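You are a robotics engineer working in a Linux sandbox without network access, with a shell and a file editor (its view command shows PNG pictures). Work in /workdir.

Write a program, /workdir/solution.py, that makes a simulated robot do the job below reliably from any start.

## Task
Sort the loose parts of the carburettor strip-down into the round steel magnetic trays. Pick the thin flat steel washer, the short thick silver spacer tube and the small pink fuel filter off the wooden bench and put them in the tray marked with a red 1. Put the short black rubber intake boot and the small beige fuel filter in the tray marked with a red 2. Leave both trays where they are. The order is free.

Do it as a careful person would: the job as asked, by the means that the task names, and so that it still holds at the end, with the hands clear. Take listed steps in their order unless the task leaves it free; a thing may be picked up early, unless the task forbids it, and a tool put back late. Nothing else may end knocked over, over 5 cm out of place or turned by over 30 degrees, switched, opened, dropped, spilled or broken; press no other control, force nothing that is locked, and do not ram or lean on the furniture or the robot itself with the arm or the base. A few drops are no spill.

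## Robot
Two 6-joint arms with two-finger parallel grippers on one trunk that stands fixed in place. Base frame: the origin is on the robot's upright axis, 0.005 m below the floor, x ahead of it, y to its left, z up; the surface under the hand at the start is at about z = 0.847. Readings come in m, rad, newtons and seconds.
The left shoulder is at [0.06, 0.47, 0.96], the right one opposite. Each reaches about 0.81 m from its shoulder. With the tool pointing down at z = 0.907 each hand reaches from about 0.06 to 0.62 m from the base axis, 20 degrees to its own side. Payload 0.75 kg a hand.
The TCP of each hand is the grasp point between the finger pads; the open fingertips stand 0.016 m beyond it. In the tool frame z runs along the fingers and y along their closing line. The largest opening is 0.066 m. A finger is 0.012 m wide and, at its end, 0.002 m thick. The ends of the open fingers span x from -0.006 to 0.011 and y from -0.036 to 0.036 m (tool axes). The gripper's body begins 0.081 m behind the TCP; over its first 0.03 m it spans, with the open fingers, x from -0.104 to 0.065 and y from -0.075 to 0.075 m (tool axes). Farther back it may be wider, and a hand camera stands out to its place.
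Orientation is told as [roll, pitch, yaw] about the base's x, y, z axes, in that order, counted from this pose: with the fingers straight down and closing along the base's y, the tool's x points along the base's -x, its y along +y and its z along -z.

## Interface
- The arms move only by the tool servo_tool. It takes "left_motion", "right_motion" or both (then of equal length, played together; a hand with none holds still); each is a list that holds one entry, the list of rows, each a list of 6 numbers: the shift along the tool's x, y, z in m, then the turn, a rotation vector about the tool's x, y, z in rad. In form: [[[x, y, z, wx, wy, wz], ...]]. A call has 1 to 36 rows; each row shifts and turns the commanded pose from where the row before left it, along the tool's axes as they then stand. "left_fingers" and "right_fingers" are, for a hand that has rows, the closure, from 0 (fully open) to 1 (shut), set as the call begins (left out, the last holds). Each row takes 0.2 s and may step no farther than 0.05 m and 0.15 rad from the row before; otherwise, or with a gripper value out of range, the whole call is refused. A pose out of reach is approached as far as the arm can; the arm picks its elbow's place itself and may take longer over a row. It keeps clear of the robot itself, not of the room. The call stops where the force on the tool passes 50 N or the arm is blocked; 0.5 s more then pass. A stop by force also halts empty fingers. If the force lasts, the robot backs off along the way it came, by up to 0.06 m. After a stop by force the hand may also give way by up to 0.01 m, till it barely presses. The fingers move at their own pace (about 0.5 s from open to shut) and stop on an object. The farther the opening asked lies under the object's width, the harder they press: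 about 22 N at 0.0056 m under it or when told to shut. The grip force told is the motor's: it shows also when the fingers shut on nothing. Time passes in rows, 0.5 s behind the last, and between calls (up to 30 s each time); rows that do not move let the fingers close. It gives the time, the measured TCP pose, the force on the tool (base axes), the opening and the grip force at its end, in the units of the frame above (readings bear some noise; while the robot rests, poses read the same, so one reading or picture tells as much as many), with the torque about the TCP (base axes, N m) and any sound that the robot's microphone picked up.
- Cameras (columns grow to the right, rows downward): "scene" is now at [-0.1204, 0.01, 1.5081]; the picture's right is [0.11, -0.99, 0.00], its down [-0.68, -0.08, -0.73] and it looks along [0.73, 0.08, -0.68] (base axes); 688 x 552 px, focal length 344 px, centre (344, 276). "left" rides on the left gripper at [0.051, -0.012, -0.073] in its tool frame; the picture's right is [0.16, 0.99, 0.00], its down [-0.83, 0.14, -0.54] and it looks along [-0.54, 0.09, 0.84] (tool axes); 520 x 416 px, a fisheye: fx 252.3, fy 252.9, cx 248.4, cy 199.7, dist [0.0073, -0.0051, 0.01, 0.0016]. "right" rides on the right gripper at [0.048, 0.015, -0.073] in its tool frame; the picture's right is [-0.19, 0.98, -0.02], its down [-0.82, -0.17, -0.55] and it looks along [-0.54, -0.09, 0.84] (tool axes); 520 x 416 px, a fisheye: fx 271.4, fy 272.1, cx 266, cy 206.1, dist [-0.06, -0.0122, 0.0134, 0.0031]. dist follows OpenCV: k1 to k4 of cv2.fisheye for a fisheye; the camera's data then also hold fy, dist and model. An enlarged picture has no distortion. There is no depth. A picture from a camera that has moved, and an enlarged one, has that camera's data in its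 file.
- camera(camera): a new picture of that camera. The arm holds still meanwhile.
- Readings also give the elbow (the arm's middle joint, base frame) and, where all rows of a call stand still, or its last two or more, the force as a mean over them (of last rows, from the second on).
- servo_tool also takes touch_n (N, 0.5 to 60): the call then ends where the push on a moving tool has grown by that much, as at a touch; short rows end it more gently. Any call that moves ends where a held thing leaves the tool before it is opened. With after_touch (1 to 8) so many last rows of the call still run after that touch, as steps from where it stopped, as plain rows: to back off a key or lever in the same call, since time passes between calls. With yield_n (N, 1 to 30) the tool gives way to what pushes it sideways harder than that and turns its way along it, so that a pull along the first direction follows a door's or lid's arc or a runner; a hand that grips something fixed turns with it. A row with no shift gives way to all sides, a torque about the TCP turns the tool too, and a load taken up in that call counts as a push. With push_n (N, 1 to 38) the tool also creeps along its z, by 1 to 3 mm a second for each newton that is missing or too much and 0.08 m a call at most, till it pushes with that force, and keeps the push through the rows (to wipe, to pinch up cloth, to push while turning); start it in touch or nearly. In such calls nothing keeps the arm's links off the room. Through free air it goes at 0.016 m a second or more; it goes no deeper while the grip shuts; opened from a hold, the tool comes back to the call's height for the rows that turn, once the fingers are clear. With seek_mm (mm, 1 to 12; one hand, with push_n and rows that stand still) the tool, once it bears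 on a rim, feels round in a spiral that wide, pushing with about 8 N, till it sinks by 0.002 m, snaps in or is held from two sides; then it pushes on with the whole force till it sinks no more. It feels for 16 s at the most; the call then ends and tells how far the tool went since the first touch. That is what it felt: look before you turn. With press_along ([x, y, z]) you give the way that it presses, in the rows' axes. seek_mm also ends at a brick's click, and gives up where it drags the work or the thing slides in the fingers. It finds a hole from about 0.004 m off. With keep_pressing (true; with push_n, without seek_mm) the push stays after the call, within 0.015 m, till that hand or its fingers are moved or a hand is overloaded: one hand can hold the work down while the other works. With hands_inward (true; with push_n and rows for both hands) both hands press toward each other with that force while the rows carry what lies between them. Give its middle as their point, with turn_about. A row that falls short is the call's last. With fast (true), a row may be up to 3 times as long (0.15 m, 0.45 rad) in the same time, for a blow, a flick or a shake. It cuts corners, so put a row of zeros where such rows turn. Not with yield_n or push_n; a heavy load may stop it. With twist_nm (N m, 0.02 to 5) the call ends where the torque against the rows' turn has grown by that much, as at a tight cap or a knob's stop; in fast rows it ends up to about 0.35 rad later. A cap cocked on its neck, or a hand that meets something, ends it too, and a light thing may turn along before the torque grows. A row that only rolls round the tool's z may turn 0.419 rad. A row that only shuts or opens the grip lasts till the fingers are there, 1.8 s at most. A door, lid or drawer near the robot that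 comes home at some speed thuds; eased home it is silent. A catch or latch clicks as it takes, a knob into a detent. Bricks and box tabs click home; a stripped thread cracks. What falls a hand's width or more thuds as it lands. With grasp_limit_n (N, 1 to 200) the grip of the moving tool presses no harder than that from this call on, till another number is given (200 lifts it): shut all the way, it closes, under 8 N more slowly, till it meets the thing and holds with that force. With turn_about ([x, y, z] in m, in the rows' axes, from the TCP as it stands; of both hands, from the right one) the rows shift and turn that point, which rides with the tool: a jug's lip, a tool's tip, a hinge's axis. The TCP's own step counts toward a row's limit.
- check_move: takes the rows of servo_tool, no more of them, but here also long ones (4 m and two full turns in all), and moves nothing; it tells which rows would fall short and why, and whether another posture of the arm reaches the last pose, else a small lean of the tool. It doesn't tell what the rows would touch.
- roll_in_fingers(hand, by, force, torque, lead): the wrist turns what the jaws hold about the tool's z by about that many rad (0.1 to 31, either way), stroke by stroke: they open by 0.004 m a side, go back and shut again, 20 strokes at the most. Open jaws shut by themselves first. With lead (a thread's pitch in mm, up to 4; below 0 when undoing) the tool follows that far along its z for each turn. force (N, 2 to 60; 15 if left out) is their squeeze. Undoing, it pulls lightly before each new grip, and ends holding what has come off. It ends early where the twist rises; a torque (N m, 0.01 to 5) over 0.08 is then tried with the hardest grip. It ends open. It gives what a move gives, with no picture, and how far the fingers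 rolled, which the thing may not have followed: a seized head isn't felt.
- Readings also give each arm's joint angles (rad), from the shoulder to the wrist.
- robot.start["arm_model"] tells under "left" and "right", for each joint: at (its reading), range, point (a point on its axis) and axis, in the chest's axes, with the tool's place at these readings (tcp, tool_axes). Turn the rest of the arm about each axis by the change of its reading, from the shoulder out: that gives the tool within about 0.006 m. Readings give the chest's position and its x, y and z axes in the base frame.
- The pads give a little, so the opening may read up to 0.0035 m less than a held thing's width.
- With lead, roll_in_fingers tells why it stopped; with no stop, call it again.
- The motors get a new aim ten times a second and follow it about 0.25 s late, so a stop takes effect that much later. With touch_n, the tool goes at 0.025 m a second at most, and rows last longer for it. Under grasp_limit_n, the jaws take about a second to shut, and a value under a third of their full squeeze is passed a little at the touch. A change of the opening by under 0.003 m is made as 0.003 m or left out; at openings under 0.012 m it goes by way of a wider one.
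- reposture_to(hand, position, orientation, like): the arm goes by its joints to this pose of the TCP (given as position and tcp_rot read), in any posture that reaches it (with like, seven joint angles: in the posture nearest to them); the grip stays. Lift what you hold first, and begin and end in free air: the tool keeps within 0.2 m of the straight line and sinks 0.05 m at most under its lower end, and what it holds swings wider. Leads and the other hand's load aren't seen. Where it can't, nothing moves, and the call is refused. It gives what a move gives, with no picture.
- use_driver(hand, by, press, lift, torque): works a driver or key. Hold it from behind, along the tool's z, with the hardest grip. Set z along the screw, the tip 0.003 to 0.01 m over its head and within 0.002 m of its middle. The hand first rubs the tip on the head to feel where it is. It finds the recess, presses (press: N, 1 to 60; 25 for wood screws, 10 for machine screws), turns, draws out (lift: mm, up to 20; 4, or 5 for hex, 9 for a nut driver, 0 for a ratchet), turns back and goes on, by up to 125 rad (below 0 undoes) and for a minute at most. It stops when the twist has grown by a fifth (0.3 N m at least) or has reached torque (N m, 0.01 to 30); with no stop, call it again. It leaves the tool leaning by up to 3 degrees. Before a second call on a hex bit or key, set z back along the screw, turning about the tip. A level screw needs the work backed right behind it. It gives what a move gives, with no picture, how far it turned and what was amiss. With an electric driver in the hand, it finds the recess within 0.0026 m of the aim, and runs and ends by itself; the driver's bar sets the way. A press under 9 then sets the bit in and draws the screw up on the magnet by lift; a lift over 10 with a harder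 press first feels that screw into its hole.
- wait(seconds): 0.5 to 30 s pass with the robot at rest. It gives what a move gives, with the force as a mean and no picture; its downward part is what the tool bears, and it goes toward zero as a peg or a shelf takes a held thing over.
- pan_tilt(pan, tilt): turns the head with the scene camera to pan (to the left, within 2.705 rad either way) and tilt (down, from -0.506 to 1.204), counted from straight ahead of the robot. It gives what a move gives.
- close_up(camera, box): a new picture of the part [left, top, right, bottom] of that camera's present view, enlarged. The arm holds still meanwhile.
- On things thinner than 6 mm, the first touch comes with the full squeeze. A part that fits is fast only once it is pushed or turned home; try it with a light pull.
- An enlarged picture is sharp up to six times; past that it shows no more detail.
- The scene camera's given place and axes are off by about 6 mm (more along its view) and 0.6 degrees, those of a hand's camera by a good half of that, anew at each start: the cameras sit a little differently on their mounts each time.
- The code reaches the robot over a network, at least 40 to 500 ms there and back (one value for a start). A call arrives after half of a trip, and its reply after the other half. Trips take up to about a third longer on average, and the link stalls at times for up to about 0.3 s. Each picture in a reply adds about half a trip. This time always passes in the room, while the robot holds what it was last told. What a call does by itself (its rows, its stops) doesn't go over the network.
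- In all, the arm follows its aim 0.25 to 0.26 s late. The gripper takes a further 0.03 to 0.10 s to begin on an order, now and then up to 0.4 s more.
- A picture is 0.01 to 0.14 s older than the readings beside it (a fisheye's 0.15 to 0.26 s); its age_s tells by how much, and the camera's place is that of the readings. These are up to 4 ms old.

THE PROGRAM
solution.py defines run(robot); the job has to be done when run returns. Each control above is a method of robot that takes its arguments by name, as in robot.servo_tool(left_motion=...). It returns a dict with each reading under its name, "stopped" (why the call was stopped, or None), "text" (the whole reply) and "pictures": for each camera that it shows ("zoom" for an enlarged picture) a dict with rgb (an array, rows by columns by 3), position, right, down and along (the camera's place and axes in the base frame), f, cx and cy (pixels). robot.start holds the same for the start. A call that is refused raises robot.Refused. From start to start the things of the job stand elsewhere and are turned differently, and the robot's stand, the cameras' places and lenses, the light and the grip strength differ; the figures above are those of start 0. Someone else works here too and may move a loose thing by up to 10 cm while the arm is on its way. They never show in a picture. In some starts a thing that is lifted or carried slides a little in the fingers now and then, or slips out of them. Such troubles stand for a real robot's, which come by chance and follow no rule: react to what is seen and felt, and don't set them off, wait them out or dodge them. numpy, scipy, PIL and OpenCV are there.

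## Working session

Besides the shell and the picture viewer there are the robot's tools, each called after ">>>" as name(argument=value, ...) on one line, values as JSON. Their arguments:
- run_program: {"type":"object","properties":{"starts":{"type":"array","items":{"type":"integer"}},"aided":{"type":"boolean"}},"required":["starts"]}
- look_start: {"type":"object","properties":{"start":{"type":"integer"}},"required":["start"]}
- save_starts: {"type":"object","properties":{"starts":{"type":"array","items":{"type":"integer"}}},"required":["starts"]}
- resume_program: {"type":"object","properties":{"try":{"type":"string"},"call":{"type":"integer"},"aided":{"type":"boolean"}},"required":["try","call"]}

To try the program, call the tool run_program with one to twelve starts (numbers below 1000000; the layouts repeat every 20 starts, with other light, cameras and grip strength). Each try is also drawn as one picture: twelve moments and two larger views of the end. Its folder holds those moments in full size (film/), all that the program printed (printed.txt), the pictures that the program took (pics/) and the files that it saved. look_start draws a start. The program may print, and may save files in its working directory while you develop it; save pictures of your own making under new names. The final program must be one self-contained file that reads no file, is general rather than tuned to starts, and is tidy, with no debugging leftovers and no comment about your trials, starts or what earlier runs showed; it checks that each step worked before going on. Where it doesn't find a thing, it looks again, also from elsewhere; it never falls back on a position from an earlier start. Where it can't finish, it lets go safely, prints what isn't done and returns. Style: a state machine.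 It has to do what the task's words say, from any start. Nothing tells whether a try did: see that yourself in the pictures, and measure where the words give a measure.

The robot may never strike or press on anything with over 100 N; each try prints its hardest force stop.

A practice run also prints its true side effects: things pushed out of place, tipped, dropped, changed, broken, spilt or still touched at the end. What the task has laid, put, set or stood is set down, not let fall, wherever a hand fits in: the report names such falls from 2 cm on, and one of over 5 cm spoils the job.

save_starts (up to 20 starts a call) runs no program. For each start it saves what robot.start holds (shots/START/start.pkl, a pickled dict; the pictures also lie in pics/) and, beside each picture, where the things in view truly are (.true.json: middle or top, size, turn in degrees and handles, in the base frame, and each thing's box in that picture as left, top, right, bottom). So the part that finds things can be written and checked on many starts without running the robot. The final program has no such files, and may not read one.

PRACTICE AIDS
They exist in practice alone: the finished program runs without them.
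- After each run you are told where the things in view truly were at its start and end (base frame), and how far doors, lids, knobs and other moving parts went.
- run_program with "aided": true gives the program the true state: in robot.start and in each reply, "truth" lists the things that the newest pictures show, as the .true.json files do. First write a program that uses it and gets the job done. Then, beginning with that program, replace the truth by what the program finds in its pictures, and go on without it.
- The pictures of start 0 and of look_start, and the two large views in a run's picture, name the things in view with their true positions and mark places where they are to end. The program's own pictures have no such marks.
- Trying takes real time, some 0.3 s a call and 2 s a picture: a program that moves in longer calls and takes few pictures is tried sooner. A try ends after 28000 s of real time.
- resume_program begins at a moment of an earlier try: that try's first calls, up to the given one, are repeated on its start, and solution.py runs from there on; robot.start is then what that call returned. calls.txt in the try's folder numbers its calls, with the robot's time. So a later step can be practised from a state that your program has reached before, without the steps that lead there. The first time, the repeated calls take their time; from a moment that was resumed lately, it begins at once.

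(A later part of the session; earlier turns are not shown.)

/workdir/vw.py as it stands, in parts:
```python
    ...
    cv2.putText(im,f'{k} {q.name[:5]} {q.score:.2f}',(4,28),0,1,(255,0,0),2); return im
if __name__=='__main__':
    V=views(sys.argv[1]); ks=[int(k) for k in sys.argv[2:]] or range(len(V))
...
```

>>> run_program(starts=[71,72,73,74,75])

```text
start 71: the program ran to its end; ended at 622 s after 506 calls; force stops 0; side effects: none; picture: runs/043_start71/film.png
truly, at the start (base frame, m): steel washer middle [0.548, 0.366, 0.969], turned -100.0 degrees; magnetic tray 1 top [0.381, 0.199, 0.98], turned 155.0 degrees; intake boot middle [0.353, 0.018, 0.988], turned 123.0 degrees; magnetic tray 2 top [0.617, 0.009, 0.98], turned -116.0 degrees; spacer middle [0.637, 0.394, 0.981], turned -64.0 degrees; fuel filter middle [0.589, 0.294, 0.98], turned 7.0 degrees; fuel filter middle [0.495, -0.178, 0.98], turned -48.0 degrees; magnetic tray middle [0.381, 0.199, 0.988], turned 155.0 degrees; measuring jug middle [0.654, -0.412, 1.04], turned -122.0 degrees; hardened old gasket middle [0.598, -0.255, 0.969]; jet spanner middle [0.688, 0.33, 0.97], turned 1.0 degrees
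truly, at the end (base frame, m): steel washer middle [0.37, 0.209, 0.981], turned -61.0 degrees; magnetic tray 1 top [0.382, 0.197, 0.98], turned 155.0 degrees; intake boot middle [0.618, 0.042, 1.001], turned 140.0 degrees; magnetic tray 2 top [0.617, 0.009, 0.98], turned -115.0 degrees; spacer middle [0.398, 0.216, 0.993], turned -40.0 degrees; fuel filter middle [0.382, 0.179, 0.992], turned -40.0 degrees; fuel filter middle [0.591, 0.002, 0.992], turned 34.0 degrees; magnetic tray middle [0.382, 0.197, 0.988], turned 155.0 degrees; measuring jug middle [0.654, -0.412, 1.04], turned -122.0 degrees; hardened old gasket middle [0.598, -0.255, 0.969]; jet spanner middle [0.688, 0.33, 0.97], turned 1.0 degrees
truly, parts that move: fourth drain screw turns from 0 (shut) to 360 (open) degrees: 0 at the start, 0 to 0 on the way, 0 at the end; caliper slider slides from 0 (shut) to 162 (open) mm: 64.7 at the start, 64.7 to 64.7 on the way, 64.7 at the end
The washer slipped out of the fingers.
stop 82.5 stopped in row 2 (left hand): the held thing left the tool; the commanded p [9.4, -1.7, 6.3]; carry washe -> SURVEY

start 72: the program ran to its end; ended at 690 s after 670 calls; force stops 0; side effects: none; picture: runs/043_start72/film.png
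truly, at the start (base frame, m): steel washer middle [0.583, 0.131, 0.928], turned 115.0 degrees; magnetic tray 1 top [0.46, 0.012, 0.939], turned -109.0 degrees; intake boot middle [0.546, -0.198, 0.947], turned 155.0 degrees; magnetic tray 2 top [0.69, -0.13, 0.939], turned -88.0 degrees; spacer middle [0.474, 0.203, 0.94], turned 168.0 degrees; fuel filter middle [0.723, 0.188, 0.939], turned -68.0 degrees; fuel filter middle [0.671, -0.271, 0.939], turned -16.0 degrees; magnetic tray middle [0.46, 0.012, 0.946], turned -109.0 degrees
truly, at the end (base frame, m): steel washer middle [0.448, 0.03, 0.94], turned 87.0 degrees; magnetic tray 1 top [0.464, 0.011, 0.939], turned -109.0 degrees; intake boot middle [0.687, -0.161, 0.96], turned 155.0 degrees; magnetic tray 2 top [0.692, -0.132, 0.939], turned -88.0 degrees; spacer middle [0.485, 0.03, 0.951], turned 132.0 degrees; fuel filter middle [0.453, 0.003, 0.95], turned -31.0 degrees; fuel filter middle [0.687, -0.122, 0.95], turned 27.0 degrees; float bowl middle [0.704, 0.523, 0.945], turned -80.0 degrees; float bowl middle [0.691, 0.6, 0.945], turned -80.0 degrees; choke lever middle [0.706, 0.653, 1.004], turned to -0.0 degrees (shut 0.0, open 72.0); float bowl middle [0.678, 0.677, 0.945], turned -80.0 degrees
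truly, parts that move: choke lever turns from 0 (shut) to 72 (open) degrees: -0 at the start, -0 to -0 on the way, -0 at the end; fourth drain screw turns from 0 (shut) to 360 (open) degrees: 0 at the start, 0 to 0 on the way, 0 at the end; third drain screw turns from 0 (shut) to 360 (open) degrees: 0 at the start, 0 to 0 on the way, 0 at the end; caliper slider slides from 0 (shut) to 155 (open) mm: 62.1 at the start, 62.1 to 62.1 on the way, 62.1 at the end
stop 138.6 stopped in row 7 (left hand): the held thing left the tool; the commanded p [-3.9, 3.3, -1.9]; noloc pink  (0.05,); tray missed 1; check pink  -> SURVEY; tray missed 2; release boot -> SURVEY; tray missed 2; release boot -> SURVEY

start 73: the program ran to its end; ended at 468 s after 362 calls; force stops 0; side effects: none; picture: runs/043_start73/film.png
truly, at the start (base frame, m): steel washer middle [0.197, 0.826, 0.944], turned -112.0 degrees; magnetic tray 1 top [0.329, 0.617, 0.956], turned -39.0 degrees; intake boot middle [0.523, 0.518, 0.964], turned -103.0 degrees; magnetic tray 2 top [0.549, 0.726, 0.956], turned -38.0 degrees; spacer middle [0.252, 0.802, 0.956], turned 160.0 degrees; fuel filter middle [0.251, 0.953, 0.955], turned -30.0 degrees; fuel filter middle [0.661, 0.656, 0.955], turned -84.0 degrees; magnetic tray middle [0.329, 0.617, 0.963], turned -39.0 degrees; jet spanner middle [0.383, 0.968, 0.946], turned -3.0 degrees
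truly, at the end (base frame, m): steel washer middle [0.347, 0.629, 0.957], turned -153.0 degrees; magnetic tray 1 top [0.329, 0.619, 0.956], turned -40.0 degrees; intake boot middle [0.542, 0.744, 0.976], turned -80.0 degrees; magnetic tray 2 top [0.55, 0.726, 0.956], turned -38.0 degrees; spacer middle [0.345, 0.608, 0.968], turned -168.0 degrees; fuel filter middle [0.317, 0.629, 0.967], turned -124.0 degrees; fuel filter middle [0.562, 0.708, 0.967], turned -154.0 degrees; magnetic tray middle [0.329, 0.619, 0.963], turned -40.0 degrees; magnetic tray middle [0.55, 0.726, 0.961], turned -38.0 degrees
truly, parts that move: spray button slides from 0 (shut) to 3 (open) mm: -0 at the start, -0 to -0 on the way, -0 at the end; fourth drain screw turns from 0 (shut) to 360 (open) degrees: 0 at the start, 0 to 0 on the way, 0 at the end; third drain screw turns from 0 (shut) to 360 (open) degrees: 0 at the start, 0 to 0 on the way, 0 at the end; caliper slider slides from 0 (shut) to 157 (open) mm: 62.8 at the start, 62.8 to 62.8 on the way, 62.8 at the end

start 74: the program ran to its end; ended at 481 s after 416 calls; force stops 0; side effects: none; picture: runs/043_start74/film.png
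truly, at the start (base frame, m): steel washer middle [0.514, 0.187, 0.836], turned -132.0 degrees; magnetic tray 1 top [0.392, 0.152, 0.846], turned 27.0 degrees; intake boot middle [0.548, -0.09, 0.853], turned 161.0 degrees; magnetic tray 2 top [0.567, 0.029, 0.846], turned -89.0 degrees; spacer middle [0.392, 0.39, 0.846], turned -168.0 degrees; fuel filter middle [0.621, 0.302, 0.845], turned 57.0 degrees; fuel filter middle [0.581, -0.166, 0.845], turned 167.0 degrees; magnetic tray middle [0.392, 0.152, 0.852], turned 27.0 degrees; magnetic tray middle [0.567, 0.029, 0.851], turned -89.0 degrees; jet spanner middle [0.566, 0.214, 0.837], turned -24.0 degrees
truly, at the end (base frame, m): steel washer middle [0.406, 0.14, 0.847], turned -156.0 degrees; magnetic tray 1 top [0.392, 0.152, 0.846], turned 28.0 degrees; intake boot middle [0.542, 0.036, 0.864], turned -177.0 degrees; magnetic tray 2 top [0.566, 0.028, 0.846], turned -90.0 degrees; spacer middle [0.415, 0.158, 0.857], turned 106.0 degrees; fuel filter middle [0.38, 0.153, 0.856], turned -69.0 degrees; fuel filter middle [0.581, 0.011, 0.856], turned -138.0 degrees; measuring jug middle [0.594, -0.392, 0.907], turned -86.0 degrees; float bowl middle [0.596, 0.617, 0.851], turned -82.0 degrees; float bowl middle [0.586, 0.687, 0.851], turned -82.0 degrees; magnetic tray middle [0.392, 0.152, 0.852], turned 28.0 degrees; choke lever middle [0.6, 0.734, 0.904], turned to -0.0 degrees (shut 0.0, open 72.0)
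truly, parts that move: choke lever turns from 0 (shut) to 72 (open) degrees: -0 at the start, -0 to -0 on the way, -0 at the end; throttle lever turns from 0 (shut) to 55 (open) degrees: -0 at the start, -0 to -0 on the way, -0 at the end; fourth drain screw turns from 0 (shut) to 360 (open) degrees: 0 at the start, 0 to 0 on the way, 0 at the end; third drain screw turns from 0 (shut) to 360 (open) degrees: 0 at the start, 0 to 0 on the way, 0 at the end; caliper slider slides from 0 (shut) to 140 (open) mm: 56 at the start, 56 to 56 on the way, 56 at the end
The washer slipped out of the fingers.
stop 72.8 stopped in row 3 (left hand): the held thing left the tool; the commanded p [-9.0, 4.1, -1.6]; carry washe -> SURVEY; stop 150.1 stopped in row 3 (left hand): the held thing left the tool; the commanded p [-3.4, 2.3, -0.7]

start 75: the program ran to its end; ended at 508 s after 454 calls; force stops 0; side effects: none; picture: runs/043_start75/film.png
truly, at the start (base frame, m): steel washer middle [0.42, 0.188, 0.939], turned -105.0 degrees; magnetic tray 1 top [0.452, 0.041, 0.951], turned -17.0 degrees; intake boot middle [0.541, -0.215, 0.959], turned 25.0 degrees; magnetic tray 2 top [0.671, -0.06, 0.951], turned -84.0 degrees; spacer middle [0.442, 0.371, 0.951], turned 160.0 degrees; fuel filter middle [0.595, 0.263, 0.95], turned 103.0 degrees; fuel filter middle [0.661, -0.303, 0.95], turned 145.0 degrees; magnetic tray middle [0.452, 0.041, 0.958], turned -17.0 degrees
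truly, at the end (base frame, m): steel washer middle [0.443, 0.052, 0.952], turned -159.0 degrees; magnetic tray 1 top [0.452, 0.041, 0.951], turned -18.0 degrees; intake boot middle [0.643, -0.05, 0.971], turned 33.0 degrees; spacer middle [0.427, 0.026, 0.963], turned 118.0 degrees; fuel filter middle [0.467, 0.044, 0.962], turned 117.0 degrees; fuel filter middle [0.683, -0.08, 0.962], turned -154.0 degrees; float bowl middle [0.639, 0.599, 0.957], turned -76.0 degrees; float bowl middle [0.62, 0.675, 0.957], turned -76.0 degrees; choke lever middle [0.631, 0.729, 1.016], turned to -0.0 degrees (shut 0.0, open 72.0); float bowl middle [0.601, 0.751, 0.957], turned -76.0 degrees; top cover middle [0.736, 0.623, 1.047], turned -76.0 degrees; carburettor bank middle [0.662, 0.726, 0.996], turned -76.0 degrees; throttle lever middle [0.682, 0.728, 1.045], turned to -0.0 degrees (shut 0.0, open 55.0)
truly, parts that move: choke lever turns from 0 (shut) to 72 (open) degrees: -0 at the start, -0 to -0 on the way, -0 at the end; throttle lever turns from 0 (shut) to 55 (open) degrees: -0 at the start, -0 to -0 on the way, -0 at the end; third drain screw turns from 0 (shut) to 360 (open) degrees: 0 at the start, 0 to 0 on the way, 0 at the end; fourth drain screw turns from 0 (shut) to 360 (open) degrees: 0 at the start, 0 to 0 on the way, 0 at the end; caliper slider slides from 0 (shut) to 157 (open) mm: 62.7 at the start, 62.7 to 62.7 on the way, 62.7 at the end
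The washer slipped out of the fingers.
stop 78.2 stopped in row 2 (left hand): the held thing left the tool; the commanded p [2.7, -1.9, 1.3]; carry washe -> SURVEY
```

```bash
cd /workdir; for s in 71 74 75; do echo == $s; grep -v "confirm scene" runs/043_start$s/log.txt | cut -c1-175 | awk '/pink filter p/{exit} {print}' | grep -v -e "^!! carry" -e "  travel" -e "  rise" -e "== choose" -e "   text"; done; tail -1 runs/043_start72/log.txt
```

```text
== 71
== survey -> MEASURE  [206MB 2s]
  cal left [-4.4 -2.   7.6] 1.0
== measure -> CHOOSE z0.969 s1.08 12 wash0.86@0.545,0.367 pink0.68@0.587,0.294 spac0.74@0.634,0.394 beig0.65@0.490,-0.178 boot0.79@0.348,0.016 [417MB 17s]
  loc [0.3 0.3 1.3][-0.1 -0.3 -0.4] wrist [-0.9  0.3  1.4]
  confirm 0 washer True 0.87 [-0.7 -0.7]
== approach -> GRASP l washer p0 tw-0 r0.499 w19+8 c0.4 [417MB 19s]
  settle True [ 0.9 -1.  -0.3][-0.2 -0.1  0.3] lag[  3.5  -0.9 -16.6] F[28.2, -7.4, 7.3]
  loc [-0.2  0.1 -0.4][ 0.  -0.  -0.3] wrist [-0.2  0.3 -0.4]
  confirm 1 washer True 0.87 [-0.   0.1]
  lower 63.7 [-2.1 -0.6  0.9][-0.3 -0.1  0.1] lag[  1.4  -1.5 -15.7] F[27.9, -7.8, 5.2]
  bear [-0.2  0.5 -9.6][ 0.2 -1.1  0. ] lag[  1.2  -1.  -15.7] F[24.6, -5.3, 10.5] roll0.1
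  rescale 1.006 z0.968 wash@0.549,0.365 pink@0.592,0.292 spac@0.639,0.393 beig@0.494,-0.183 boot@0.351,0.012
  confirm 2 washer True 0.87 [0.1 0.2]
  bear [ 0.6  0.  -1.5][-0.  -0.4 -0.1] lag[  0.1  -1.3 -15.8] F[11.4, -2.6, 17.4] roll-0.2
  holding True 78.4 0.0183 18.1
== grasp -> CARRY opening 0.0183 [417MB 20s]
!! stop 82.5 stopped in row 2 (left hand): the held thing left the tool; the commanded p [9.4, -1.7, 6.3]
  glide False 36 lift [0 0 0 0 0 0 0 0 0 0 0 0 0 0 0 0 0 0 0 0 0 0 0 0 0 0 0 0 0 0 0 0 0 0 0 0] first [-10.6   0.5] err [0]
== carry -> SURVEY  [417MB 20s]
== survey -> CHOOSE z0.968 s1.09 12 wash0.85@0.550,0.369 pink0.68@0.591,0.292 spac0.74@0.639,0.394 beig0.65@0.494,-0.183 boot0.79@0.351,0.012 [543MB 23s]
  loc [ 0.1 -0.   0.7][-0.1 -0.1  0.2] wrist [-0.2 -0.2  0.7]
  confirm 3 washer True 0.88 [-0.7 -0.6]
== approach -> GRASP l washer p0 tw-0 r0.503 w19+8 c0.4 [543MB 26s]
  settle True [0.9 0.  0. ][-0.  -0.1  0.1] lag[  2.6   0.4 -23.6] F[16.1, -3.5, 0.8]
  loc [ 0.2 -0.1 -0.7][ 0.   0.  -0.1] wrist [ 0.2 -0.1 -0.7]
  confirm 4 washer True 0.87 [-0.1 -0. ]
  lower 129.1 [-1.7  0.1 -0.1][-0.1  0.1  0.1] lag[  0.9   0.5 -23.7] F[28.2, -5.9, 5.7]
  bear [-0.7 -0.  -3.8][ 0.  -1.1  0.1] lag[  0.1   0.4 -23.7] F[24.8, -4.4, 9.7] roll0.1
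  confirm 5 washer True 0.87 [0.2 0.1]
  bear [ 0.3  0.4 -1.2][-0.1 -0.6 -0.1] lag[ -0.9   0.5 -23.8] F[2.2, -0.9, 12.6] roll-0.0
  holding True 144.0 0.0174 17.8
== grasp -> CARRY opening 0.0174 [543MB 27s]
  glide True 36 lift [0 0 0 0 0 0 0 0 0 0 0 0 0 0 0 0 0 0 0 0 0 0 0 0 0 0 0 0 0 0 0 0 0 0 0 0] first [-8.6  0.1] err [ 0  0 -7 -2  1  1 -3 -3 -3 -3 -2  1  3  0  0  0  1  1 -1 
  loc [-2.6 -1.   0.1][-0.3  0.9 -0.3] wrist [-0.8 -2.  -0.1]
  glide True 5 lift [0 0 0 0 0] first [-0.3] err [ 0  0  2  5  5  3 -1 -3 -3]
== carry -> RELEASE l washer p0 tw0 r0.405 w19+3 c0.0 opening 0.0174 [543MB 28s]
  settle True [-1.5  0.1  0.4][ 0.  -0.2  0.2] lag[ -3.7  -0.9 -29.6] F[-14.7, 10.9, -7.6]
  holding True 193.0 0.0174 18.0
  lower 196.2 [0.  0.9 0.4][-0.2  0.1 -0.3] lag[ -1.1   0.5 -24.5] F[2.9, -2.0, 7.9]
  bear [ 0.1  0.1 -4.6][-0.1  0.  -0. ] lag[ -1.    0.5 -24.5] F[-0.3, 2.9, 5.0] roll0.3
== release -> CHECK  [543MB 28s]
  confirm 6 washer True 0.71 [1.4 1.3]
== check -> CHOOSE 0.71 moved 0 off 18 [543MB 28s]
== 74
== survey -> MEASURE  [207MB 2s]
  cal left [-4.  -1.8  0.5] 0.88
== measure -> CHOOSE z0.843 s0.92 1234 wash0.77@0.514,0.178 pink0.59@0.619,0.293 spac0.74@0.391,0.376 beig0.79@0.583,-0.168 boot0.78@0.551,-0.094 [408MB 15s]
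  loc [-1.4  1.2  4. ][ 0.2  0.3 -0.7] wrist [0.7 2.2 4. ]
  confirm 0 washer True 0.84 [-0.3 -0.1]
== approach -> GRASP l washer p0 tw15 r0.543 w16+8 c1.1 [408MB 17s]
  settle True [ 1.   1.2 -0.2][-0.2 -0.3 -0.3] lag[ 3.1 -0.3  6.4] F[3.3, -2.0, 4.0]
  loc [-0.4  0.7  1.2][-0.1  0.  -0.1] wrist [-0.   0.5  1.2]
  confirm 1 washer True 0.83 [0.2 0.1]
  lower 59.6 [-0.4 -0.3  0. ][0.  0.5 0. ] lag[ 2.6 -0.6  6.4] F[2.9, -2.2, 6.5]
  bear [  0.5  -0.  -11.1][-0.  -0.2  0.1] lag[ 3.1 -0.6  6.4] F[3.9, -2.1, 9.0] roll-0.0
  rescale 1.026 z0.835 wash@0.516,0.186 pink@0.623,0.304 spac@0.390,0.389 beig@0.586,-0.170 boot@0.554,-0.094
  confirm 2 washer True 0.82 [-0.1  0. ]
  bear [ 0.1 -0.   0. ][0. 0. 0.] lag[ 3.3 -0.7  6.4] F[7.6, -3.9, 13.1] roll-0.0
  holding True 71.0 0.0149 19.7
== grasp -> CARRY opening 0.0149 [408MB 18s]
!! stop 72.8 stopped in row 3 (left hand): the held thing left the tool; the commanded p [-9.0, 4.1, -1.6]
  glide False 19 lift [0 0 0 0 0 0 0 0 0 0 0 0 0 0 0 0 0 0 0] first [-28.2] err [0]
== carry -> SURVEY  [408MB 18s]
== survey -> CHOOSE z0.835 s0.94 1234 wash0.75@0.514,0.185 pink0.59@0.624,0.304 spac0.75@0.389,0.389 beig0.79@0.586,-0.170 boot0.79@0.554,-0.094 [538MB 21s]
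  loc [-0.5 -0.5  0.2][0.  0.1 0. ] wrist [-0.4 -0.2  0.2]
  confirm 3 washer True 0.84 [-0.9 -0.7]
== approach -> GRASP l washer p0 tw0 r0.539 w17+8 c1.0 [538MB 23s]
  settle True [ 0.6 -0.   1.3][ 0.1 -0.4  0.3] lag[-0.4  1.5 -2.2] F[4.1, -2.0, 6.5]
  loc [ 0.6  0.6 -0.1][ 0.  -0.  -0.1] wrist [ 0.8  0.2 -0.1]
  confirm 4 washer True 0.83 [0.2 0.1]
  lower 107.4 [-0.5 -0.8 -0.2][0.1 0.  0.2] lag[-1.   0.8 -2.5] F[4.5, -1.7, 6.7]
  bear [ 0.   0.4 -3.8][ 0.  -0.1 -0.2] lag[-1.   1.1 -2.5] F[-2.5, 2.2, 7.7] roll-0.1
  confirm 5 washer True 0.82 [ 0.1 -0.1]
  bear [ 0.2  0.1 -0.1][0. 0. 0.] lag[-0.8  1.2 -2.5] F[6.6, -4.1, 13.3] roll-0.1
  holding True 116.8 0.0149 19.2
== grasp -> CARRY opening 0.0149 [538MB 24s]
  glide True 19 lift [0 0 0 0 0 0 0 0 0 0 0 0 0 0 0 0 0 0 0] first [-26.   -6.1] err [0 5 1 0 1 0 0 1 1 1 1 1 2 1]
  loc [-0.9 -2.1 -0.3][-0.   0.3 -0.2] wrist [-1.3 -1.6 -0.3]
  glide True 6 lift [0 0 0 0 0 0] first [0.8] err [ 1  1  4  5  3  1 -2  0  0  0]
== carry -> RELEASE l washer p0 tw-0 r0.482 w17+3 c0.0 opening 0.0149 [538MB 26s]
  settle True [-0.2 -0.8 -0.8][ 0.2 -0.2  0.2] lag[-3.7 -0.9 -8.6] F[-13.9, 13.8, -2.3]
  holding True 146.2 0.0149 20.1
!! stop 150.1 stopped in row 3 (left hand): the held thing left the tool; the commanded p [-3.4, 2.3, -0.7]
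  lower 150.1 [-0.5 -0.4 -2. ][ 0.1  0.2 -0. ] lag[0. 0. 0.] F[-3.4, 2.3, -0.7]
  bear [ 2.9  0.  -0.6][-0.  -1.   0.1] lag[2.9 0.  0. ] F[6.2, -5.7, 10.8] roll-0.1
== release -> CHECK  [538MB 26s]
  confirm 6 washer True 0.69 [0.4 0.3]
== check -> CHOOSE 0.69 moved 1 off 18 [538MB 26s]
== 75
== survey -> MEASURE  [194MB 3s]
  cal left [-1.1 -0.8 -3.7] 1.0
== measure -> CHOOSE z0.947 s1.01 12 wash0.79@0.413,0.184 pink0.65@0.582,0.257 spac0.69@0.434,0.362 beig0.80@0.642,-0.293 boot0.74@0.523,-0.210 [331MB 15s]
  loc [-1.3 -1.2  3.3][0.3 0.  0.1] wrist [-1.1  0.5  3.3]
  confirm 0 washer True 0.81 [-1.  -0.4]
== approach -> GRASP l washer p0 tw0 r0.457 w18+8 c2.0 [331MB 17s]
  settle True [ 1.  -0.6  1.3][ 0.  -0.2  0.2] lag[-0.6  0.2  6.2] F[1.6, -0.8, 6.7]
  loc [-0.9  0.1  1.7][-0.  -0.1 -0.1] wrist [-0.9  0.9  1.7]
  confirm 1 washer True 0.77 [0.1 0. ]
  lower 60.3 [ 0.3 -0.7 -0.1][ 0.   0.2 -0. ] lag[-0.3 -0.5  6.1] F[1.8, -2.3, 6.2]
  bear [  0.1  -0.2 -11.8][-0.  -0.1 -0.1] lag[-0.2 -0.7  6.1] F[-1.6, 2.1, 5.5] roll-0.0
  rescale 1.033 z0.939 wash@0.421,0.187 pink@0.596,0.263 spac@0.444,0.371 beig@0.659,-0.305 boot@0.535,-0.220
  confirm 2 washer True 0.85 [ 0.1 -0.4]
  bear [ 0.1  0.1 -0.1][ 0.  -0.2  0. ] lag[-0.1 -0.6  6.1] F[1.9, -1.9, 14.7] roll-0.0
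  holding True 69.8 0.0168 19.3
== grasp -> CARRY opening 0.0168 [331MB 18s]
!! stop 78.2 stopped in row 2 (left hand): the held thing left the tool; the commanded p [2.7, -1.9, 1.3]
  glide False 15 lift [0 0 0 0 0 0 0 0 0 0 0 0 0 0 0] first [-18.2  -0.3] err [2 2 2 2 3]
== carry -> SURVEY  [331MB 18s]
== survey -> CHOOSE z0.939 s1.05 12 wash0.77@0.427,0.155 pink0.66@0.597,0.263 spac0.69@0.444,0.370 beig0.80@0.659,-0.305 boot0.76@0.535,-0.219 [413MB 21s]
  loc [-0.5  0.2  0.1][0.1 0.  0.1] wrist [0.1 0.7 0.1]
  confirm 3 washer True 0.81 [-1.  0.]
== approach -> GRASP l washer p0 tw-15 r0.486 w18+8 c2.4 [413MB 23s]
  settle True [-0.1 -0.7  1.1][-0.1 -0.2 -0.2] lag[  1.5   0.4 -20.5] F[17.2, -14.7, 2.9]
  loc [ 0.1  0.1 -0.2][-0.  -0.1  0. ] wrist [-0.1  0.2 -0.2]
  confirm 4 washer True 0.78 [ 0.2 -0. ]
  lower 117.1 [0.2 0.2 0.3][ 0.   0.1 -0.1] lag[-2.  -0.2 -5.7] F[-12.5, 10.5, -3.7]
  bear [ 1.   0.2 -4.2][-0.  -0.3 -0.1] lag[-1.   0.  -5.7] F[5.9, -5.2, 15.3] roll-0.0
  confirm 5 washer True 0.80 [0.  0.1]
  bear [0.  0.1 0. ][0. 0. 0.] lag[-1.   0.1 -5.7] F[5.2, -4.2, 15.0] roll-0.0
  holding True 127.0 0.0175 17.5
== grasp -> CARRY opening 0.0175 [413MB 24s]
  glide True 11 lift [0 0 0 0 0 0 0 0 0 0 0] first [-14.4   1.3] err [ 3  3 -2 -1  0  0  2  1 -4  0  1  0 -1]
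  loc [ 0.4 -0.4 -0.5][-0.4  0.2  0.1] wrist [-0.6 -2.1 -0.3]
  glide True 5 lift [0 0 0 0 0] first [-2.] err [ 1  4  0 -1  1  0  0]
== carry -> RELEASE l washer p15 tw-0 r0.514 w18+3 c1.9 opening 0.0175 [413MB 25s]
  settle True [ 0.5 -1.3  0.5][ 0.2 -0.1  0. ] lag[ -1.2  -0.3 -10.9] F[2.2, -4.5, 6.4]
  holding True 154.3 0.0175 18.9
  lower 156.2 [ 0.2 -0.6 -0.2][ 0.2  0.1 -0.1] lag[ -1.   -0.9 -11.1] F[1.9, -2.6, 6.1]
  bear [ 1.3  0.3 -4.6][-0.3 -0.5  0.1] lag[  0.4  -0.6 -11.1] F[4.5, -5.1, 14.2] roll0.1
== release -> CHECK  [413MB 25s]
  confirm 6 washer True 0.72 [ 2.3 -2.5]
== check -> CHOOSE 0.72 moved 4 off 15 [413MB 25s]
== finish -> DONE  [595MB 79s]
```

```bash
cd /workdir && dmesg 2>&1 | tail -3; grep -v "confirm scene" runs/043_start72/log.txt | cut -c1-165 | grep -B4 -A3 -e "tray missed" -e "!! stop" | grep -v -e "  travel" -e "  rise" -e "   text"; sed -n '/^class Tray/,$p' src/30_things.py
```

```text
bash: line 389: dmesg: command not found
  settle True [ 1.8 -1.9  0.2][ 0.3 -0.2  0.1] lag[ -2.4  -2.4 -17.4] F[-18.8, 20.2, -6.2]
  holding True 133.8 0.0164 19.4
  lower 136.8 [ 0.1 -0.1 -0.6][-0.   0.   0.1] lag[  0.1  -3.4 -12. ] F[3.3, -4.7, 6.4]
!! stop 138.6 stopped in row 7 (left hand): the held thing left the tool; the commanded p [-3.9, 3.3, -1.9]
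  bear [ 3.3  1.1 -4.9][-0.  -1.4 -0. ] lag[ 2.1 -0.   0. ] F[8.6, -9.0, 9.9] roll0.1
== release -> CHECK  [416MB 19s]
--
  lower 238.2 [-0.3  0.1 -1.2][ 0.   0.2 -0. ] lag[-1.2 -0.4 -4.9] F[2.7, -6.4, 7.5]
  bear [  1.3   0.7 -15.7][-0.  -0.6  0.3] lag[ 0.1  0.3 -4.9] F[2.8, -3.6, 8.0] roll0.2
== release -> CHECK  [416MB 24s]
!! tray missed 1
== check -> SURVEY 0.00 moved 0 off 18 [416MB 24s]
!! check pink  -> SURVEY
== survey -> CHOOSE z0.926 s1.03 12 wash0.68@0.445,0.037 pink0.00@0.452,0.005 spac0.75@0.477,0.206 beig0.64@0.677,-0.269 boot0.82@0.551,-0.196 [543MB 27s]
--
  holding True 440.2 0.0409 9.2
== grasp -> CARRY opening 0.0409 [543MB 42s]
  glide True 14 lift [0 0 0 0 0 0 0 0 0 4 4 4 4 4] first [-27.9  -0.2] err [ 2 10 14  3 -3 -3  0  0  0  0  0  0  0 -1  0  0]
  loc [-1.   0.9 -0.8][-0.1 -0.  -0.3] wrist [-1.2  0.  -0.9]
!! tray missed 2
  glide True 13 lift [4 4 4 4 4 0 0 0 0 0 0 0 0] first [0.6] err [-6 -6 -8 -3  0  0  0  0  1 -1  1  1  1  2  1  2]
== carry -> RELEASE r boot p50 tw0 r0.407 w40+8 c10.3 opening 0.0409 [543MB 43s]
  settle True [-0.4  1.8 -0.4][-0.3  0.4 -0. ] lag[-5.6  1.  -9.5] F[-16.2, -7.3, -2.2]
--
  holding True 535.4 0.0409 8.4
== grasp -> CARRY opening 0.0409 [568MB 54s]
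  glide True 12 lift [0 0 0 0 0 0 0 0 4 4 4 4] first [-28.9   0.1] err [ 5  5  6  6  1 -1 -1  0  0  0 -1  0 -1]
  loc [-0.8  0.5 -0.7][-0.1  0.  -0.2] wrist [-0.7 -0.1 -0.6]
!! tray missed 2
  glide True 11 lift [4 4 4 0 0 0 0 0 0 0 0] first [0.5] err [ 1 -8 -5 -5 -3  0  1  0  1  2  0  1  2  0]
== carry -> RELEASE r boot p50 tw-0 r0.408 w40+8 c9.6 opening 0.0409 [568MB 55s]
  settle True [-0.8 -0.1  1.3][ 0.1  0.1 -0.1] lag[  0.2  -1.2 -24.5] F[18.9, 7.9, -0.8]
class Tray:
    xy: np.ndarray
    base: float
    size: float = 1.0
    depth: float = 0.0235
    score: float = 0.0

    @property
    def radius(self):
        return 0.074 * self.size

    @property
    def floor(self):
        return self.base + 0.0115 * self.size

    @property
    def centre(self):
        return np.append(self.xy, self.floor + self.depth * self.size)

    def holds(self, xy):
        return distance(self.xy, xy) < 0.9 * self.radius

    def hull(self):
        x, y, _ = np.eye(3)
        rings = ((self.centre[2], 1), (self.floor, 0.85), (self.base, 0.6))
        return np.concatenate([arc(np.append(self.xy, z), x, y, share * self.radius, 32)[0] for z, share in rings])

    def top_over(self, points):
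        return np.interp(distance(points, self.xy) / self.radius, [0.7, 0.92, 1.02],
                         [self.floor, self.centre[2], self.centre[2]], right=0)

    def outline(self, eye):
        """The rim and the ring pressed into the floor."""
        x, y, _ = np.eye(3)
        return joined([arc(self.centre, x, y, self.radius, 64),
                       arc(np.append(self.xy, self.floor), x, y, 0.515 * self.radius, 40)])


class Edges:
    """The edges in the part of a view around a point, seen square on."""

    def __init__(self, view, centre, half, cell, gain=1):
        along = centre - view.position
        distance = np.linalg.norm(along)
        along = along / distance
        right = np.cross(view.axes[1], along)
        right /= np.linalg.norm(right)
        axes = np.array([right, np.cross(along, right), along])
        middle = int(half / cell)
        lens = np.array([[distance / cell, 0, middle], [0, distance / cell, middle], [0, 0, 1]])
        warp = lens @ axes @ np.linalg.inv(view.lens @ view.axes)
        size = (2 * middle + 1,) * 2
        rgb = cv2.warpPerspective(view.rgb, warp, size, flags=cv2.INTER_CUBIC)
        valid = cv2.erode(cv2.warpPerspective(view.valid, warp, size, flags=cv2.INTER_NEAREST),
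                          np.ones((7, 7), np.uint8))
        self.view, self.cell = View(rgb, lens, axes, view.position, valid), cell
        down, across = np.gradient(blur(colours(rgb), 0.8) * np.float32(gain), axis=(0, 1))
        self.tensor = np.stack([(a * b).sum(axis=-1) * valid
                                for a, b in ((across, across), (across, down), (down, down))])

    @staticmethod
    def strength(tensor, direction):
        """From 0 to 1: how clear an edge there is that runs in this direction."""
        xx, xy, yy = tensor
        c, s = np.cos(direction), np.sin(direction)
        along = c * c * xx + 2 * c * s * xy + s * s * yy
        contrast = np.maximum(np.sqrt(np.maximum(xx + yy - 5 * along, 0)) - 0.008, 0)
        return contrast / (contrast + 0.025)

    def trace(self, thing):
        points, steps = thing.outline(self.view.position)
        pixels = self.view.project(points)
        steps = self.view.project(points + steps / 2) - self.view.project(points - steps / 2)
        lengths = np.linalg.norm(steps, axis=1)
        return pixels, np.arctan2(steps[:, 1], steps[:, 0]), lengths / lengths.sum()

    def support(self, thing):
        """The share of a thing's outline that lies on edges."""
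        pixels, directions, weights = self.trace(thing)
        return weights @ self.strength([sample(layer, pixels) for layer in self.tensor], directions)

    def search(self, variants, slack):
        """The best few of these variants of a thing, each slid by up to slack to where it fits."""
        maps = np.stack([blur(cv2.dilate(self.strength(self.tensor, k * np.pi / 12), np.ones((3, 3))), 1)
                         for k in range(12)])
        shifts = 2 * np.arange(-int(slack / self.cell / 2), int(slack / self.cell / 2) + 1)
        last, found = maps.shape[1] - 1, []
        for thing in variants:
            pixels, directions, weights = self.trace(thing)
            x, y = np.rint(pixels).astype(int).T[:, :, None, None]
            layer = np.rint(directions * 12 / np.pi).astype(int)[:, None, None] % 12
            on_edge = maps[layer, np.clip(y + shifts[:, None], 0, last), np.clip(x + shifts, 0, last)]
            scores = np.tensordot(weights, on_edge, 1)
            row, col = np.unravel_index(scores.argmax(), scores.shape)
            pixel = self.view.project(thing.centre) + (shifts[col], shifts[row])
            found.append(replace(thing, xy=self.view.at_height(pixel, thing.centre[2])[:2], score=scores.max()))
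        return sorted(found, key=lambda thing: -thing.score)[:3]

    def refine(self, thing, **steps):
        """The thing with its place and the named measures adjusted to the edges."""
        def changed(by):
            measures = {name: getattr(thing, name) + step * amount
                        for (name, step), amount in zip(steps.items(), by[2:])}
            return replace(thing, xy=thing.xy + 2 * self.cell * by[:2], **measures)

        def cost(by):
            trial = changed(by)
            return 3 * max(0, abs(trial.size - thing.size) - 0.05) - self.support(trial)

        count = 2 + len(steps)
        best = minimize(cost, np.zeros(count), method="Nelder-Mead",
                        options={"initial_simplex": np.eye(count + 1, count, -1), "xatol": 0.05, "fatol": 0.002})
        return replace(changed(best.x), score=-best.fun)


def sample(image, pixels):
    return ndimage.map_coordinates(image, [pixels[..., 1], pixels[..., 0]], order=1)


def best_of(things):
    return max(things, key=lambda thing: thing.score, default=None)


def fit_part(view, guess, slack, gain):
    """The pose near guess in which the part's outline suits the view best."""
    edges = Edges(view, guess.centre, slack + 0.04, 0.0005, gain)
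    turns = [(0.0, 0.0)] if guess.upright else product(np.radians(np.arange(0, 180, 9)), KINDS[guess.name].slopes)
    variants = [replace(guess, yaw=yaw, slope=slope) for yaw, slope in turns]
    steps = {"size": 0.04} if guess.upright else {"size": 0.04, "yaw": 0.08}
    return best_of(edges.refine(part, **steps) for part in edges.search(variants, slack))


def fit_tray(view, guess, slack, sizes):
    edges = Edges(view, guess.centre, slack + 0.11, 0.0008)
    variants = [replace(guess, size=size) for size in sizes]
    return best_of(edges.refine(tray, size=0.015, depth=0.002) for tray in edges.search(variants, slack))


def body_colour(view, part):
    """The median colour of the side of a part that faces up and to the camera."""
    toward = view.position - part.centre
    toward = toward / np.linalg.norm(toward) + UP
    toward -= part.axis * (toward @ part.axis)
    toward /= np.linalg.norm(toward)
    side = np.cross(part.axis, toward)
    if part.upright:
        wall = (part.radius + part.size * KINDS[part.name].bore) / 2
        points = arc(part.centre + UP * part.height / 2, side, toward, wall, 24)[0]
    else:
        ring = arc(part.centre, side, toward, part.radius, 11, np.pi)[0][3:8]
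        points = np.concatenate([ring + part.axis * part.length * along for along in np.linspace(-0.25, 0.25, 5)])
    pixels = view.project(points)
    return np.median(colours(np.stack([sample(view.rgb[..., k], pixels) for k in range(3)], axis=-1)), axis=0)


def peaks(image, spacing, least):
    """The cells (column, row) of an image's local maxima, highest first."""
    rows, cols = np.nonzero((image == ndimage.maximum_filter(image, 2 * spacing + 1)) & (image > least))
    kept = []
    for k in np.argsort(-image[rows, cols]):
        if all(np.hypot(cols[k] - col, rows[k] - row) > spacing for col, row in kept):
            kept.append((cols[k], rows[k]))
    return kept
```

```bash
cd /workdir && awk '$4=="close_up" && (($2>238&&$2<256)||($2>442&&$2<470)||($2>537&&$2<560)||($2>625&&$2<680))' runs/043_start72/calls.txt | tr '\n' ';'; sed -n '/def confirm/,/^    def [a-z_]*(self, n/p' src/35_find.py | head -5; cat src/35_find.py | sed -n '/^class Bench/,$p'
```

```text
230 248.7 s close_up;234 255.2 s close_up;235 255.3 s close_up;236 255.4 s close_up;237 255.6 s close_up;238 255.7 s close_up;239 255.8 s close_up;240 255.9 s close_up;426 458.4 s close_up;427 459.2 s close_up;521 550.7 s close_up;522 551.4 s close_up;613 640.5 s close_up;614 641.2 s close_up;631 661.8 s close_up;635 669.2 s close_up;636 669.4 s close_up;637 669.5 s close_up;638 669.6 s close_up;639 669.7 s close_up;640 669.8 s close_up;641 669.9 s close_up;642 670.0 s close_up;643 670.1 s close_up;644 670.2 s close_up;645 670.4 s close_up;646 670.5 s close_up;647 670.6 s close_up;648 670.7 s close_up;649 670.8 s close_up;650 670.9 s close_up;651 671.0 s close_up;652 671.1 s close_up;653 671.2 s close_up;654 671.3 s close_up;655 671.4 s close_up;656 671.5 s close_up;660 674.2 s close_up;661 674.3 s close_up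;662 674.4 s close_up;    def confirm(self, view, part):
        """The part as view shows it near its place, or None. A faint outline will do just where a clear one lay."""
        seen = self.rate(view, part, 0.012)
        unturned = part.upright or abs(wrapped(seen.yaw - part.yaw, np.pi)) < 0.2
        unmoved = unturned and distance(seen.xy, part.xy) < 0.004
class Bench:
    """What is known of the bench, on the map that the scene camera's picture gives of it."""

    def __init__(self, scene, z, shoulders):
        self.scene, self.z, self.shoulders = scene, z, shoulders
        self.middle = scene.position[:2] + 0.7 * heading(bearing(scene.axes[2]))
        self.trays, self.parts, self.clutter = {}, {}, None
        self.doubtful, self.refuted = [], []
        self.cost_of_touching = 0.25

    @property
    def size(self):
        return np.median([tray.size for tray in self.trays.values()] or [1.0])

    def is_sorted(self, name):
        tray = self.trays.get(KINDS[name].tray)
        return name in self.parts and tray is not None and tray.holds(self.parts[name].xy)

    def note_trays(self, view, centre, half):
        """Enters the trays in view. A known one goes by where it stood before, since parts may cover its digit."""
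        for tray in find_trays(view, centre, half, self.z):
            former = [digit for digit, known in self.trays.items() if distance(known.xy, tray.xy) < 0.11]
            digit = former[0] if former else read_digit(view, tray)
            if former or digit and digit not in self.trays:
                self.trays[digit] = tray

    def note_scene(self, scene):
        """Takes a new survey as the map."""
        self.scene, self.doubtful = scene, []
        self.note_trays(scene, self.middle, 0.7)
        floors = [Plan(scene, tray.xy, 0.04, tray.floor, 0.002).colour for tray in self.trays.values()]
        if floors:
            scene.remove_cast(np.median(floors, axis=(0, 1, 2))[1:])
        plan = Plan(scene, self.middle, 0.65, self.z, 0.0015)
        for name in KINDS:
            self.note_part(plan, name)
        self.clutter = Clutter(plan, [*self.trays.values(), *self.parts.values()])

    def note_part(self, plan, name):
        """Enters a part from a survey.

        A survey sees poorly into trays, so a part has left one only if it shows on wood that was bare before.
        """
        known = self.parts.pop(name, None)
        if known and known.base > self.z:
            part = convincing(each for each in self.candidates_on_wood(plan, name)
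                              if self.clutter.is_bare(each.centre)) or known
        else:
            part = known and self.confirm(plan.view, known)
        if not part:
            candidates = likeliest(self.candidates_on_wood(plan, name))
            part = convincing(candidates)
            self.doubtful += [] if part else candidates
        if part:
            self.parts[name] = part

    def refute(self, name):
        """Notes that a part is not where it was thought to be."""
        self.refuted.append(self.parts.pop(name))

    def allow_touching(self):
        """As a last resort, takes what looks like a part for one even if it lies against something else."""
        self.cost_of_touching, self.refuted = 0.1, []

    def rescale(self, factor, point, to):
        """Scales the whole map about a point and moves that point to another."""
        def mapped(place):
            return (to + factor * (np.resize(place, 3) - point))[:len(place)]

        self.z = mapped([0, 0, self.z])[2]
        for things in (self.trays, self.parts):
            for key, thing in things.items():
                things[key] = replace(thing, xy=mapped(thing.xy), base=mapped([0, 0, thing.base])[2],
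                                      size=factor * thing.size)
        plan = self.clutter.plan
        plan.corner, plan.cell, plan.z = mapped(plan.corner), factor * plan.cell, self.z
        self.scene.position = mapped(self.scene.position)

    def rate(self, view, guess, slack):
        """The part fitted near guess, scored by its outline, its colour and by not belonging to something larger."""
        on_steel = guess.base > self.z
        part = fit_part(view, replace(guess, size=self.size), slack, STEEL_ON_STEEL if on_steel and guess.flat else 1)
        around = Plan(view, part.xy, 0.06, part.base, 0.0012)
        own = around.covered_by([part], 0)
        if not (own & around.valid).any():
            return replace(part, score=0)
        shade, *tint = body_colour(view, part)
        gloom = 0.3 * (view is not self.scene) + 0.4 * on_steel
        background = np.median(around.colour[around.valid, 0])
        misfit = colour_misfit(KINDS[part.name], np.array(tint), shade - background, gloom)
        known = [*self.trays.values(), *(other for other in self.parts.values() if other.name != part.name)]
        foreign = around.not_wood() & ~around.covered_by(known, 0.004)
        attached = ndimage.binary_propagation(own, mask=own | foreign) & ~around.covered_by([part], 0.004)
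        touching = min(1, 3 * attached.sum() / own.sum())
        return replace(part, score=part.score - 0.1 * misfit - self.cost_of_touching * touching)

    def confirm(self, view, part):
        """The part as view shows it near its place, or None. A faint outline will do just where a clear one lay."""
        seen = self.rate(view, part, 0.012)
        unturned = part.upright or abs(wrapped(seen.yaw - part.yaw, np.pi)) < 0.2
        unmoved = unturned and distance(seen.xy, part.xy) < 0.004
        if unmoved and seen.score > FAINT and not part.flat:
            seen = replace(seen, score=max(seen.score, part.score))
        return convincing([seen])

    def bulky_besides(self, name):
        return [part for part in self.parts.values() if part.name != name and not part.flat]

    def may_be(self, part):
        """False where another part lies, or where a hand has twice looked for this one in vain."""
        taken = any(distance(other.xy, part.xy) < 0.015 for other in self.bulky_besides(part.name))
        in_vain = sum(other.name == part.name and distance(other.xy, part.xy) < 0.01 for other in self.refuted)
        return not taken and in_vain < 2

    def candidates_on_wood(self, plan, name):
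        """The part fitted at each patch within reach that has its colour and about its size."""
        kind = KINDS[name]
        alike = np.exp(-colour_misfit(kind, blur(plan.colour, 1)[..., 1:], blur(plan.against_wood[1], 1))) * plan.valid
        beyond = np.hypot(kind.radius, kind.length / 2) + np.array([0.003, 0.011])
        patches = ring_mean(alike, plan.cell, 0, kind.radius)
        patches -= ring_mean(np.maximum(alike, plan.not_wood()), plan.cell, *beyond)
        patches *= np.min([distance(plan.points, shoulder) for shoulder in self.shoulders], axis=0) < 0.85
        patches *= ~plan.covered_by([*self.trays.values(), *self.bulky_besides(name)], 0.002)
        for (col, row), upright in product(peaks(patches, 8, 0.12)[:24 // len(kind.stances)], kind.stances):
            guess = Part(name, np.zeros(2), self.z, upright)
            xy = plan.view.at_height(plan.view.project(plan.points[row, col]), guess.centre[2])[:2]
            part = self.rate(plan.view, replace(guess, xy=xy), 0.004 + kind.length / 2)
            if self.may_be(part):
                yield part

    def candidates_in(self, tray, view, name):
        spots = tray.xy + np.vstack([[0, 0], 0.034 * heading(np.arange(8) * np.pi / 4)])
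        for xy, upright in product(spots, KINDS[name].stances):
            part = self.rate(view, Part(name, xy, tray.floor, upright), 0.018)
            if distance(part.xy, tray.xy) < 0.8 * tray.radius and self.may_be(part):
                yield part
```

```bash
cd /workdir && python3 - <<'E'
import cv2,numpy as np
ims=[cv2.resize(cv2.imread(f'runs/043_start72/pics/{k}_zoom.png'),(400,400)) for k in (230,426,427,522,614,631)]
cv2.imwrite('v/b.png',np.vstack([np.hstack(ims[i:i+3]) for i in (0,3)]))
E
```

```text
[ WARN:0@0.009] global loadsave.cpp:275 findDecoder imread_('runs/043_start72/pics/230_zoom.png'): can't open/read file: check file path/integrity
Traceback (most recent call last):
  File "<stdin>", line 2, in <module>
cv2.error: OpenCV(4.12.0) /io/opencv/modules/imgproc/src/resize.cpp:4208: error: (-215:Assertion failed) !ssize.empty() in function 'resize'
```

View /workdir/v/b.png

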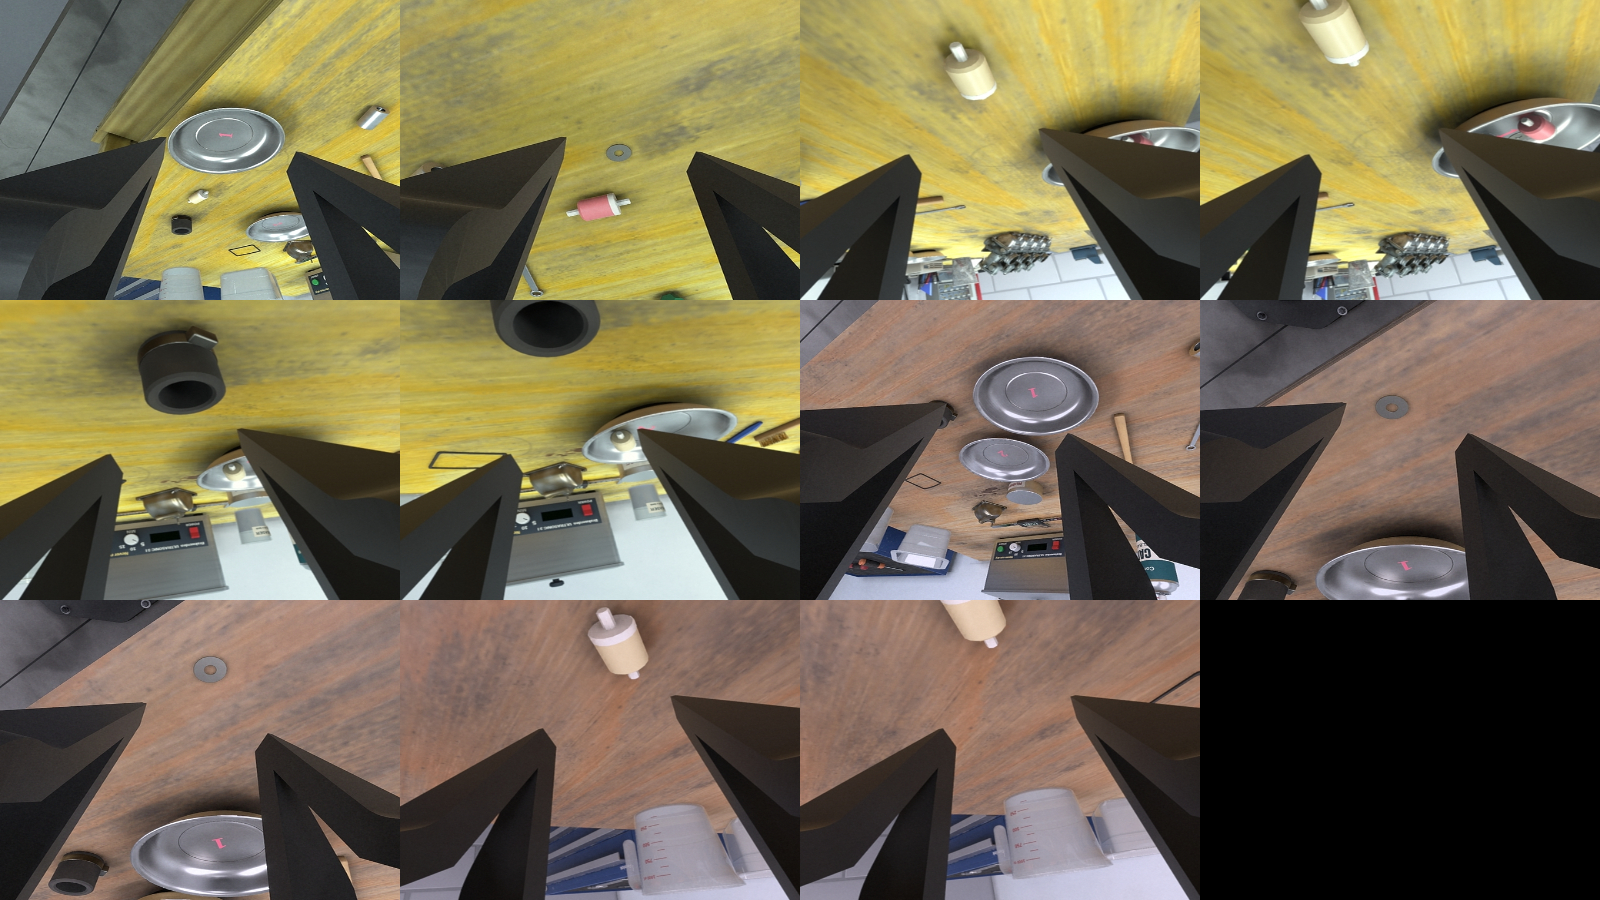

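```bash
cd /workdir && cat > pic.py <<'E'
# pic.py RUNDIR call...  -> v/b.png with the close_ups of these calls
import cv2,numpy as np,sys,glob
def files(d):
    calls=[int(l.split()[0]) for l in open(d+'/calls.txt') if l.split()[-1]=='close_up']
    return dict(zip(calls,sorted(glob.glob(d+'/pics/*_zoom.png'),key=lambda p:int(p.split('/')[-1].split('_')[0]))))
if __name__=='__main__':
    F=files('runs/'+sys.argv[1].replace('_','_start')); print(len(F),[F.get(int(k),'')[-12:] for k in sys.argv[2:]])
    ims=[cv2.resize(cv2.imread(F[int(k)]),(360,360)) for k in sys.argv[2:] if int(k) in F]
    n=min(4,len(ims)) if len(ims)!=6 else 3
    while len(ims)%n: ims.append(ims[0]*0)
    cv2.imwrite('v/b.png',np.vstack([np.hstack(ims[i:i+n]) for i in range(0,len(ims),n)]))
E
ls runs/043_start72/pics/*zoom.png | wc -l; grep -c close_up runs/043_start72/calls.txt; rm v/b.png; python3 pic.py 043_72 230 426 427 522 614 631
```

```text
186
186
186 ['259_zoom.png', '465_zoom.png', '466_zoom.png', '563_zoom.png', '657_zoom.png', '674_zoom.png']
```

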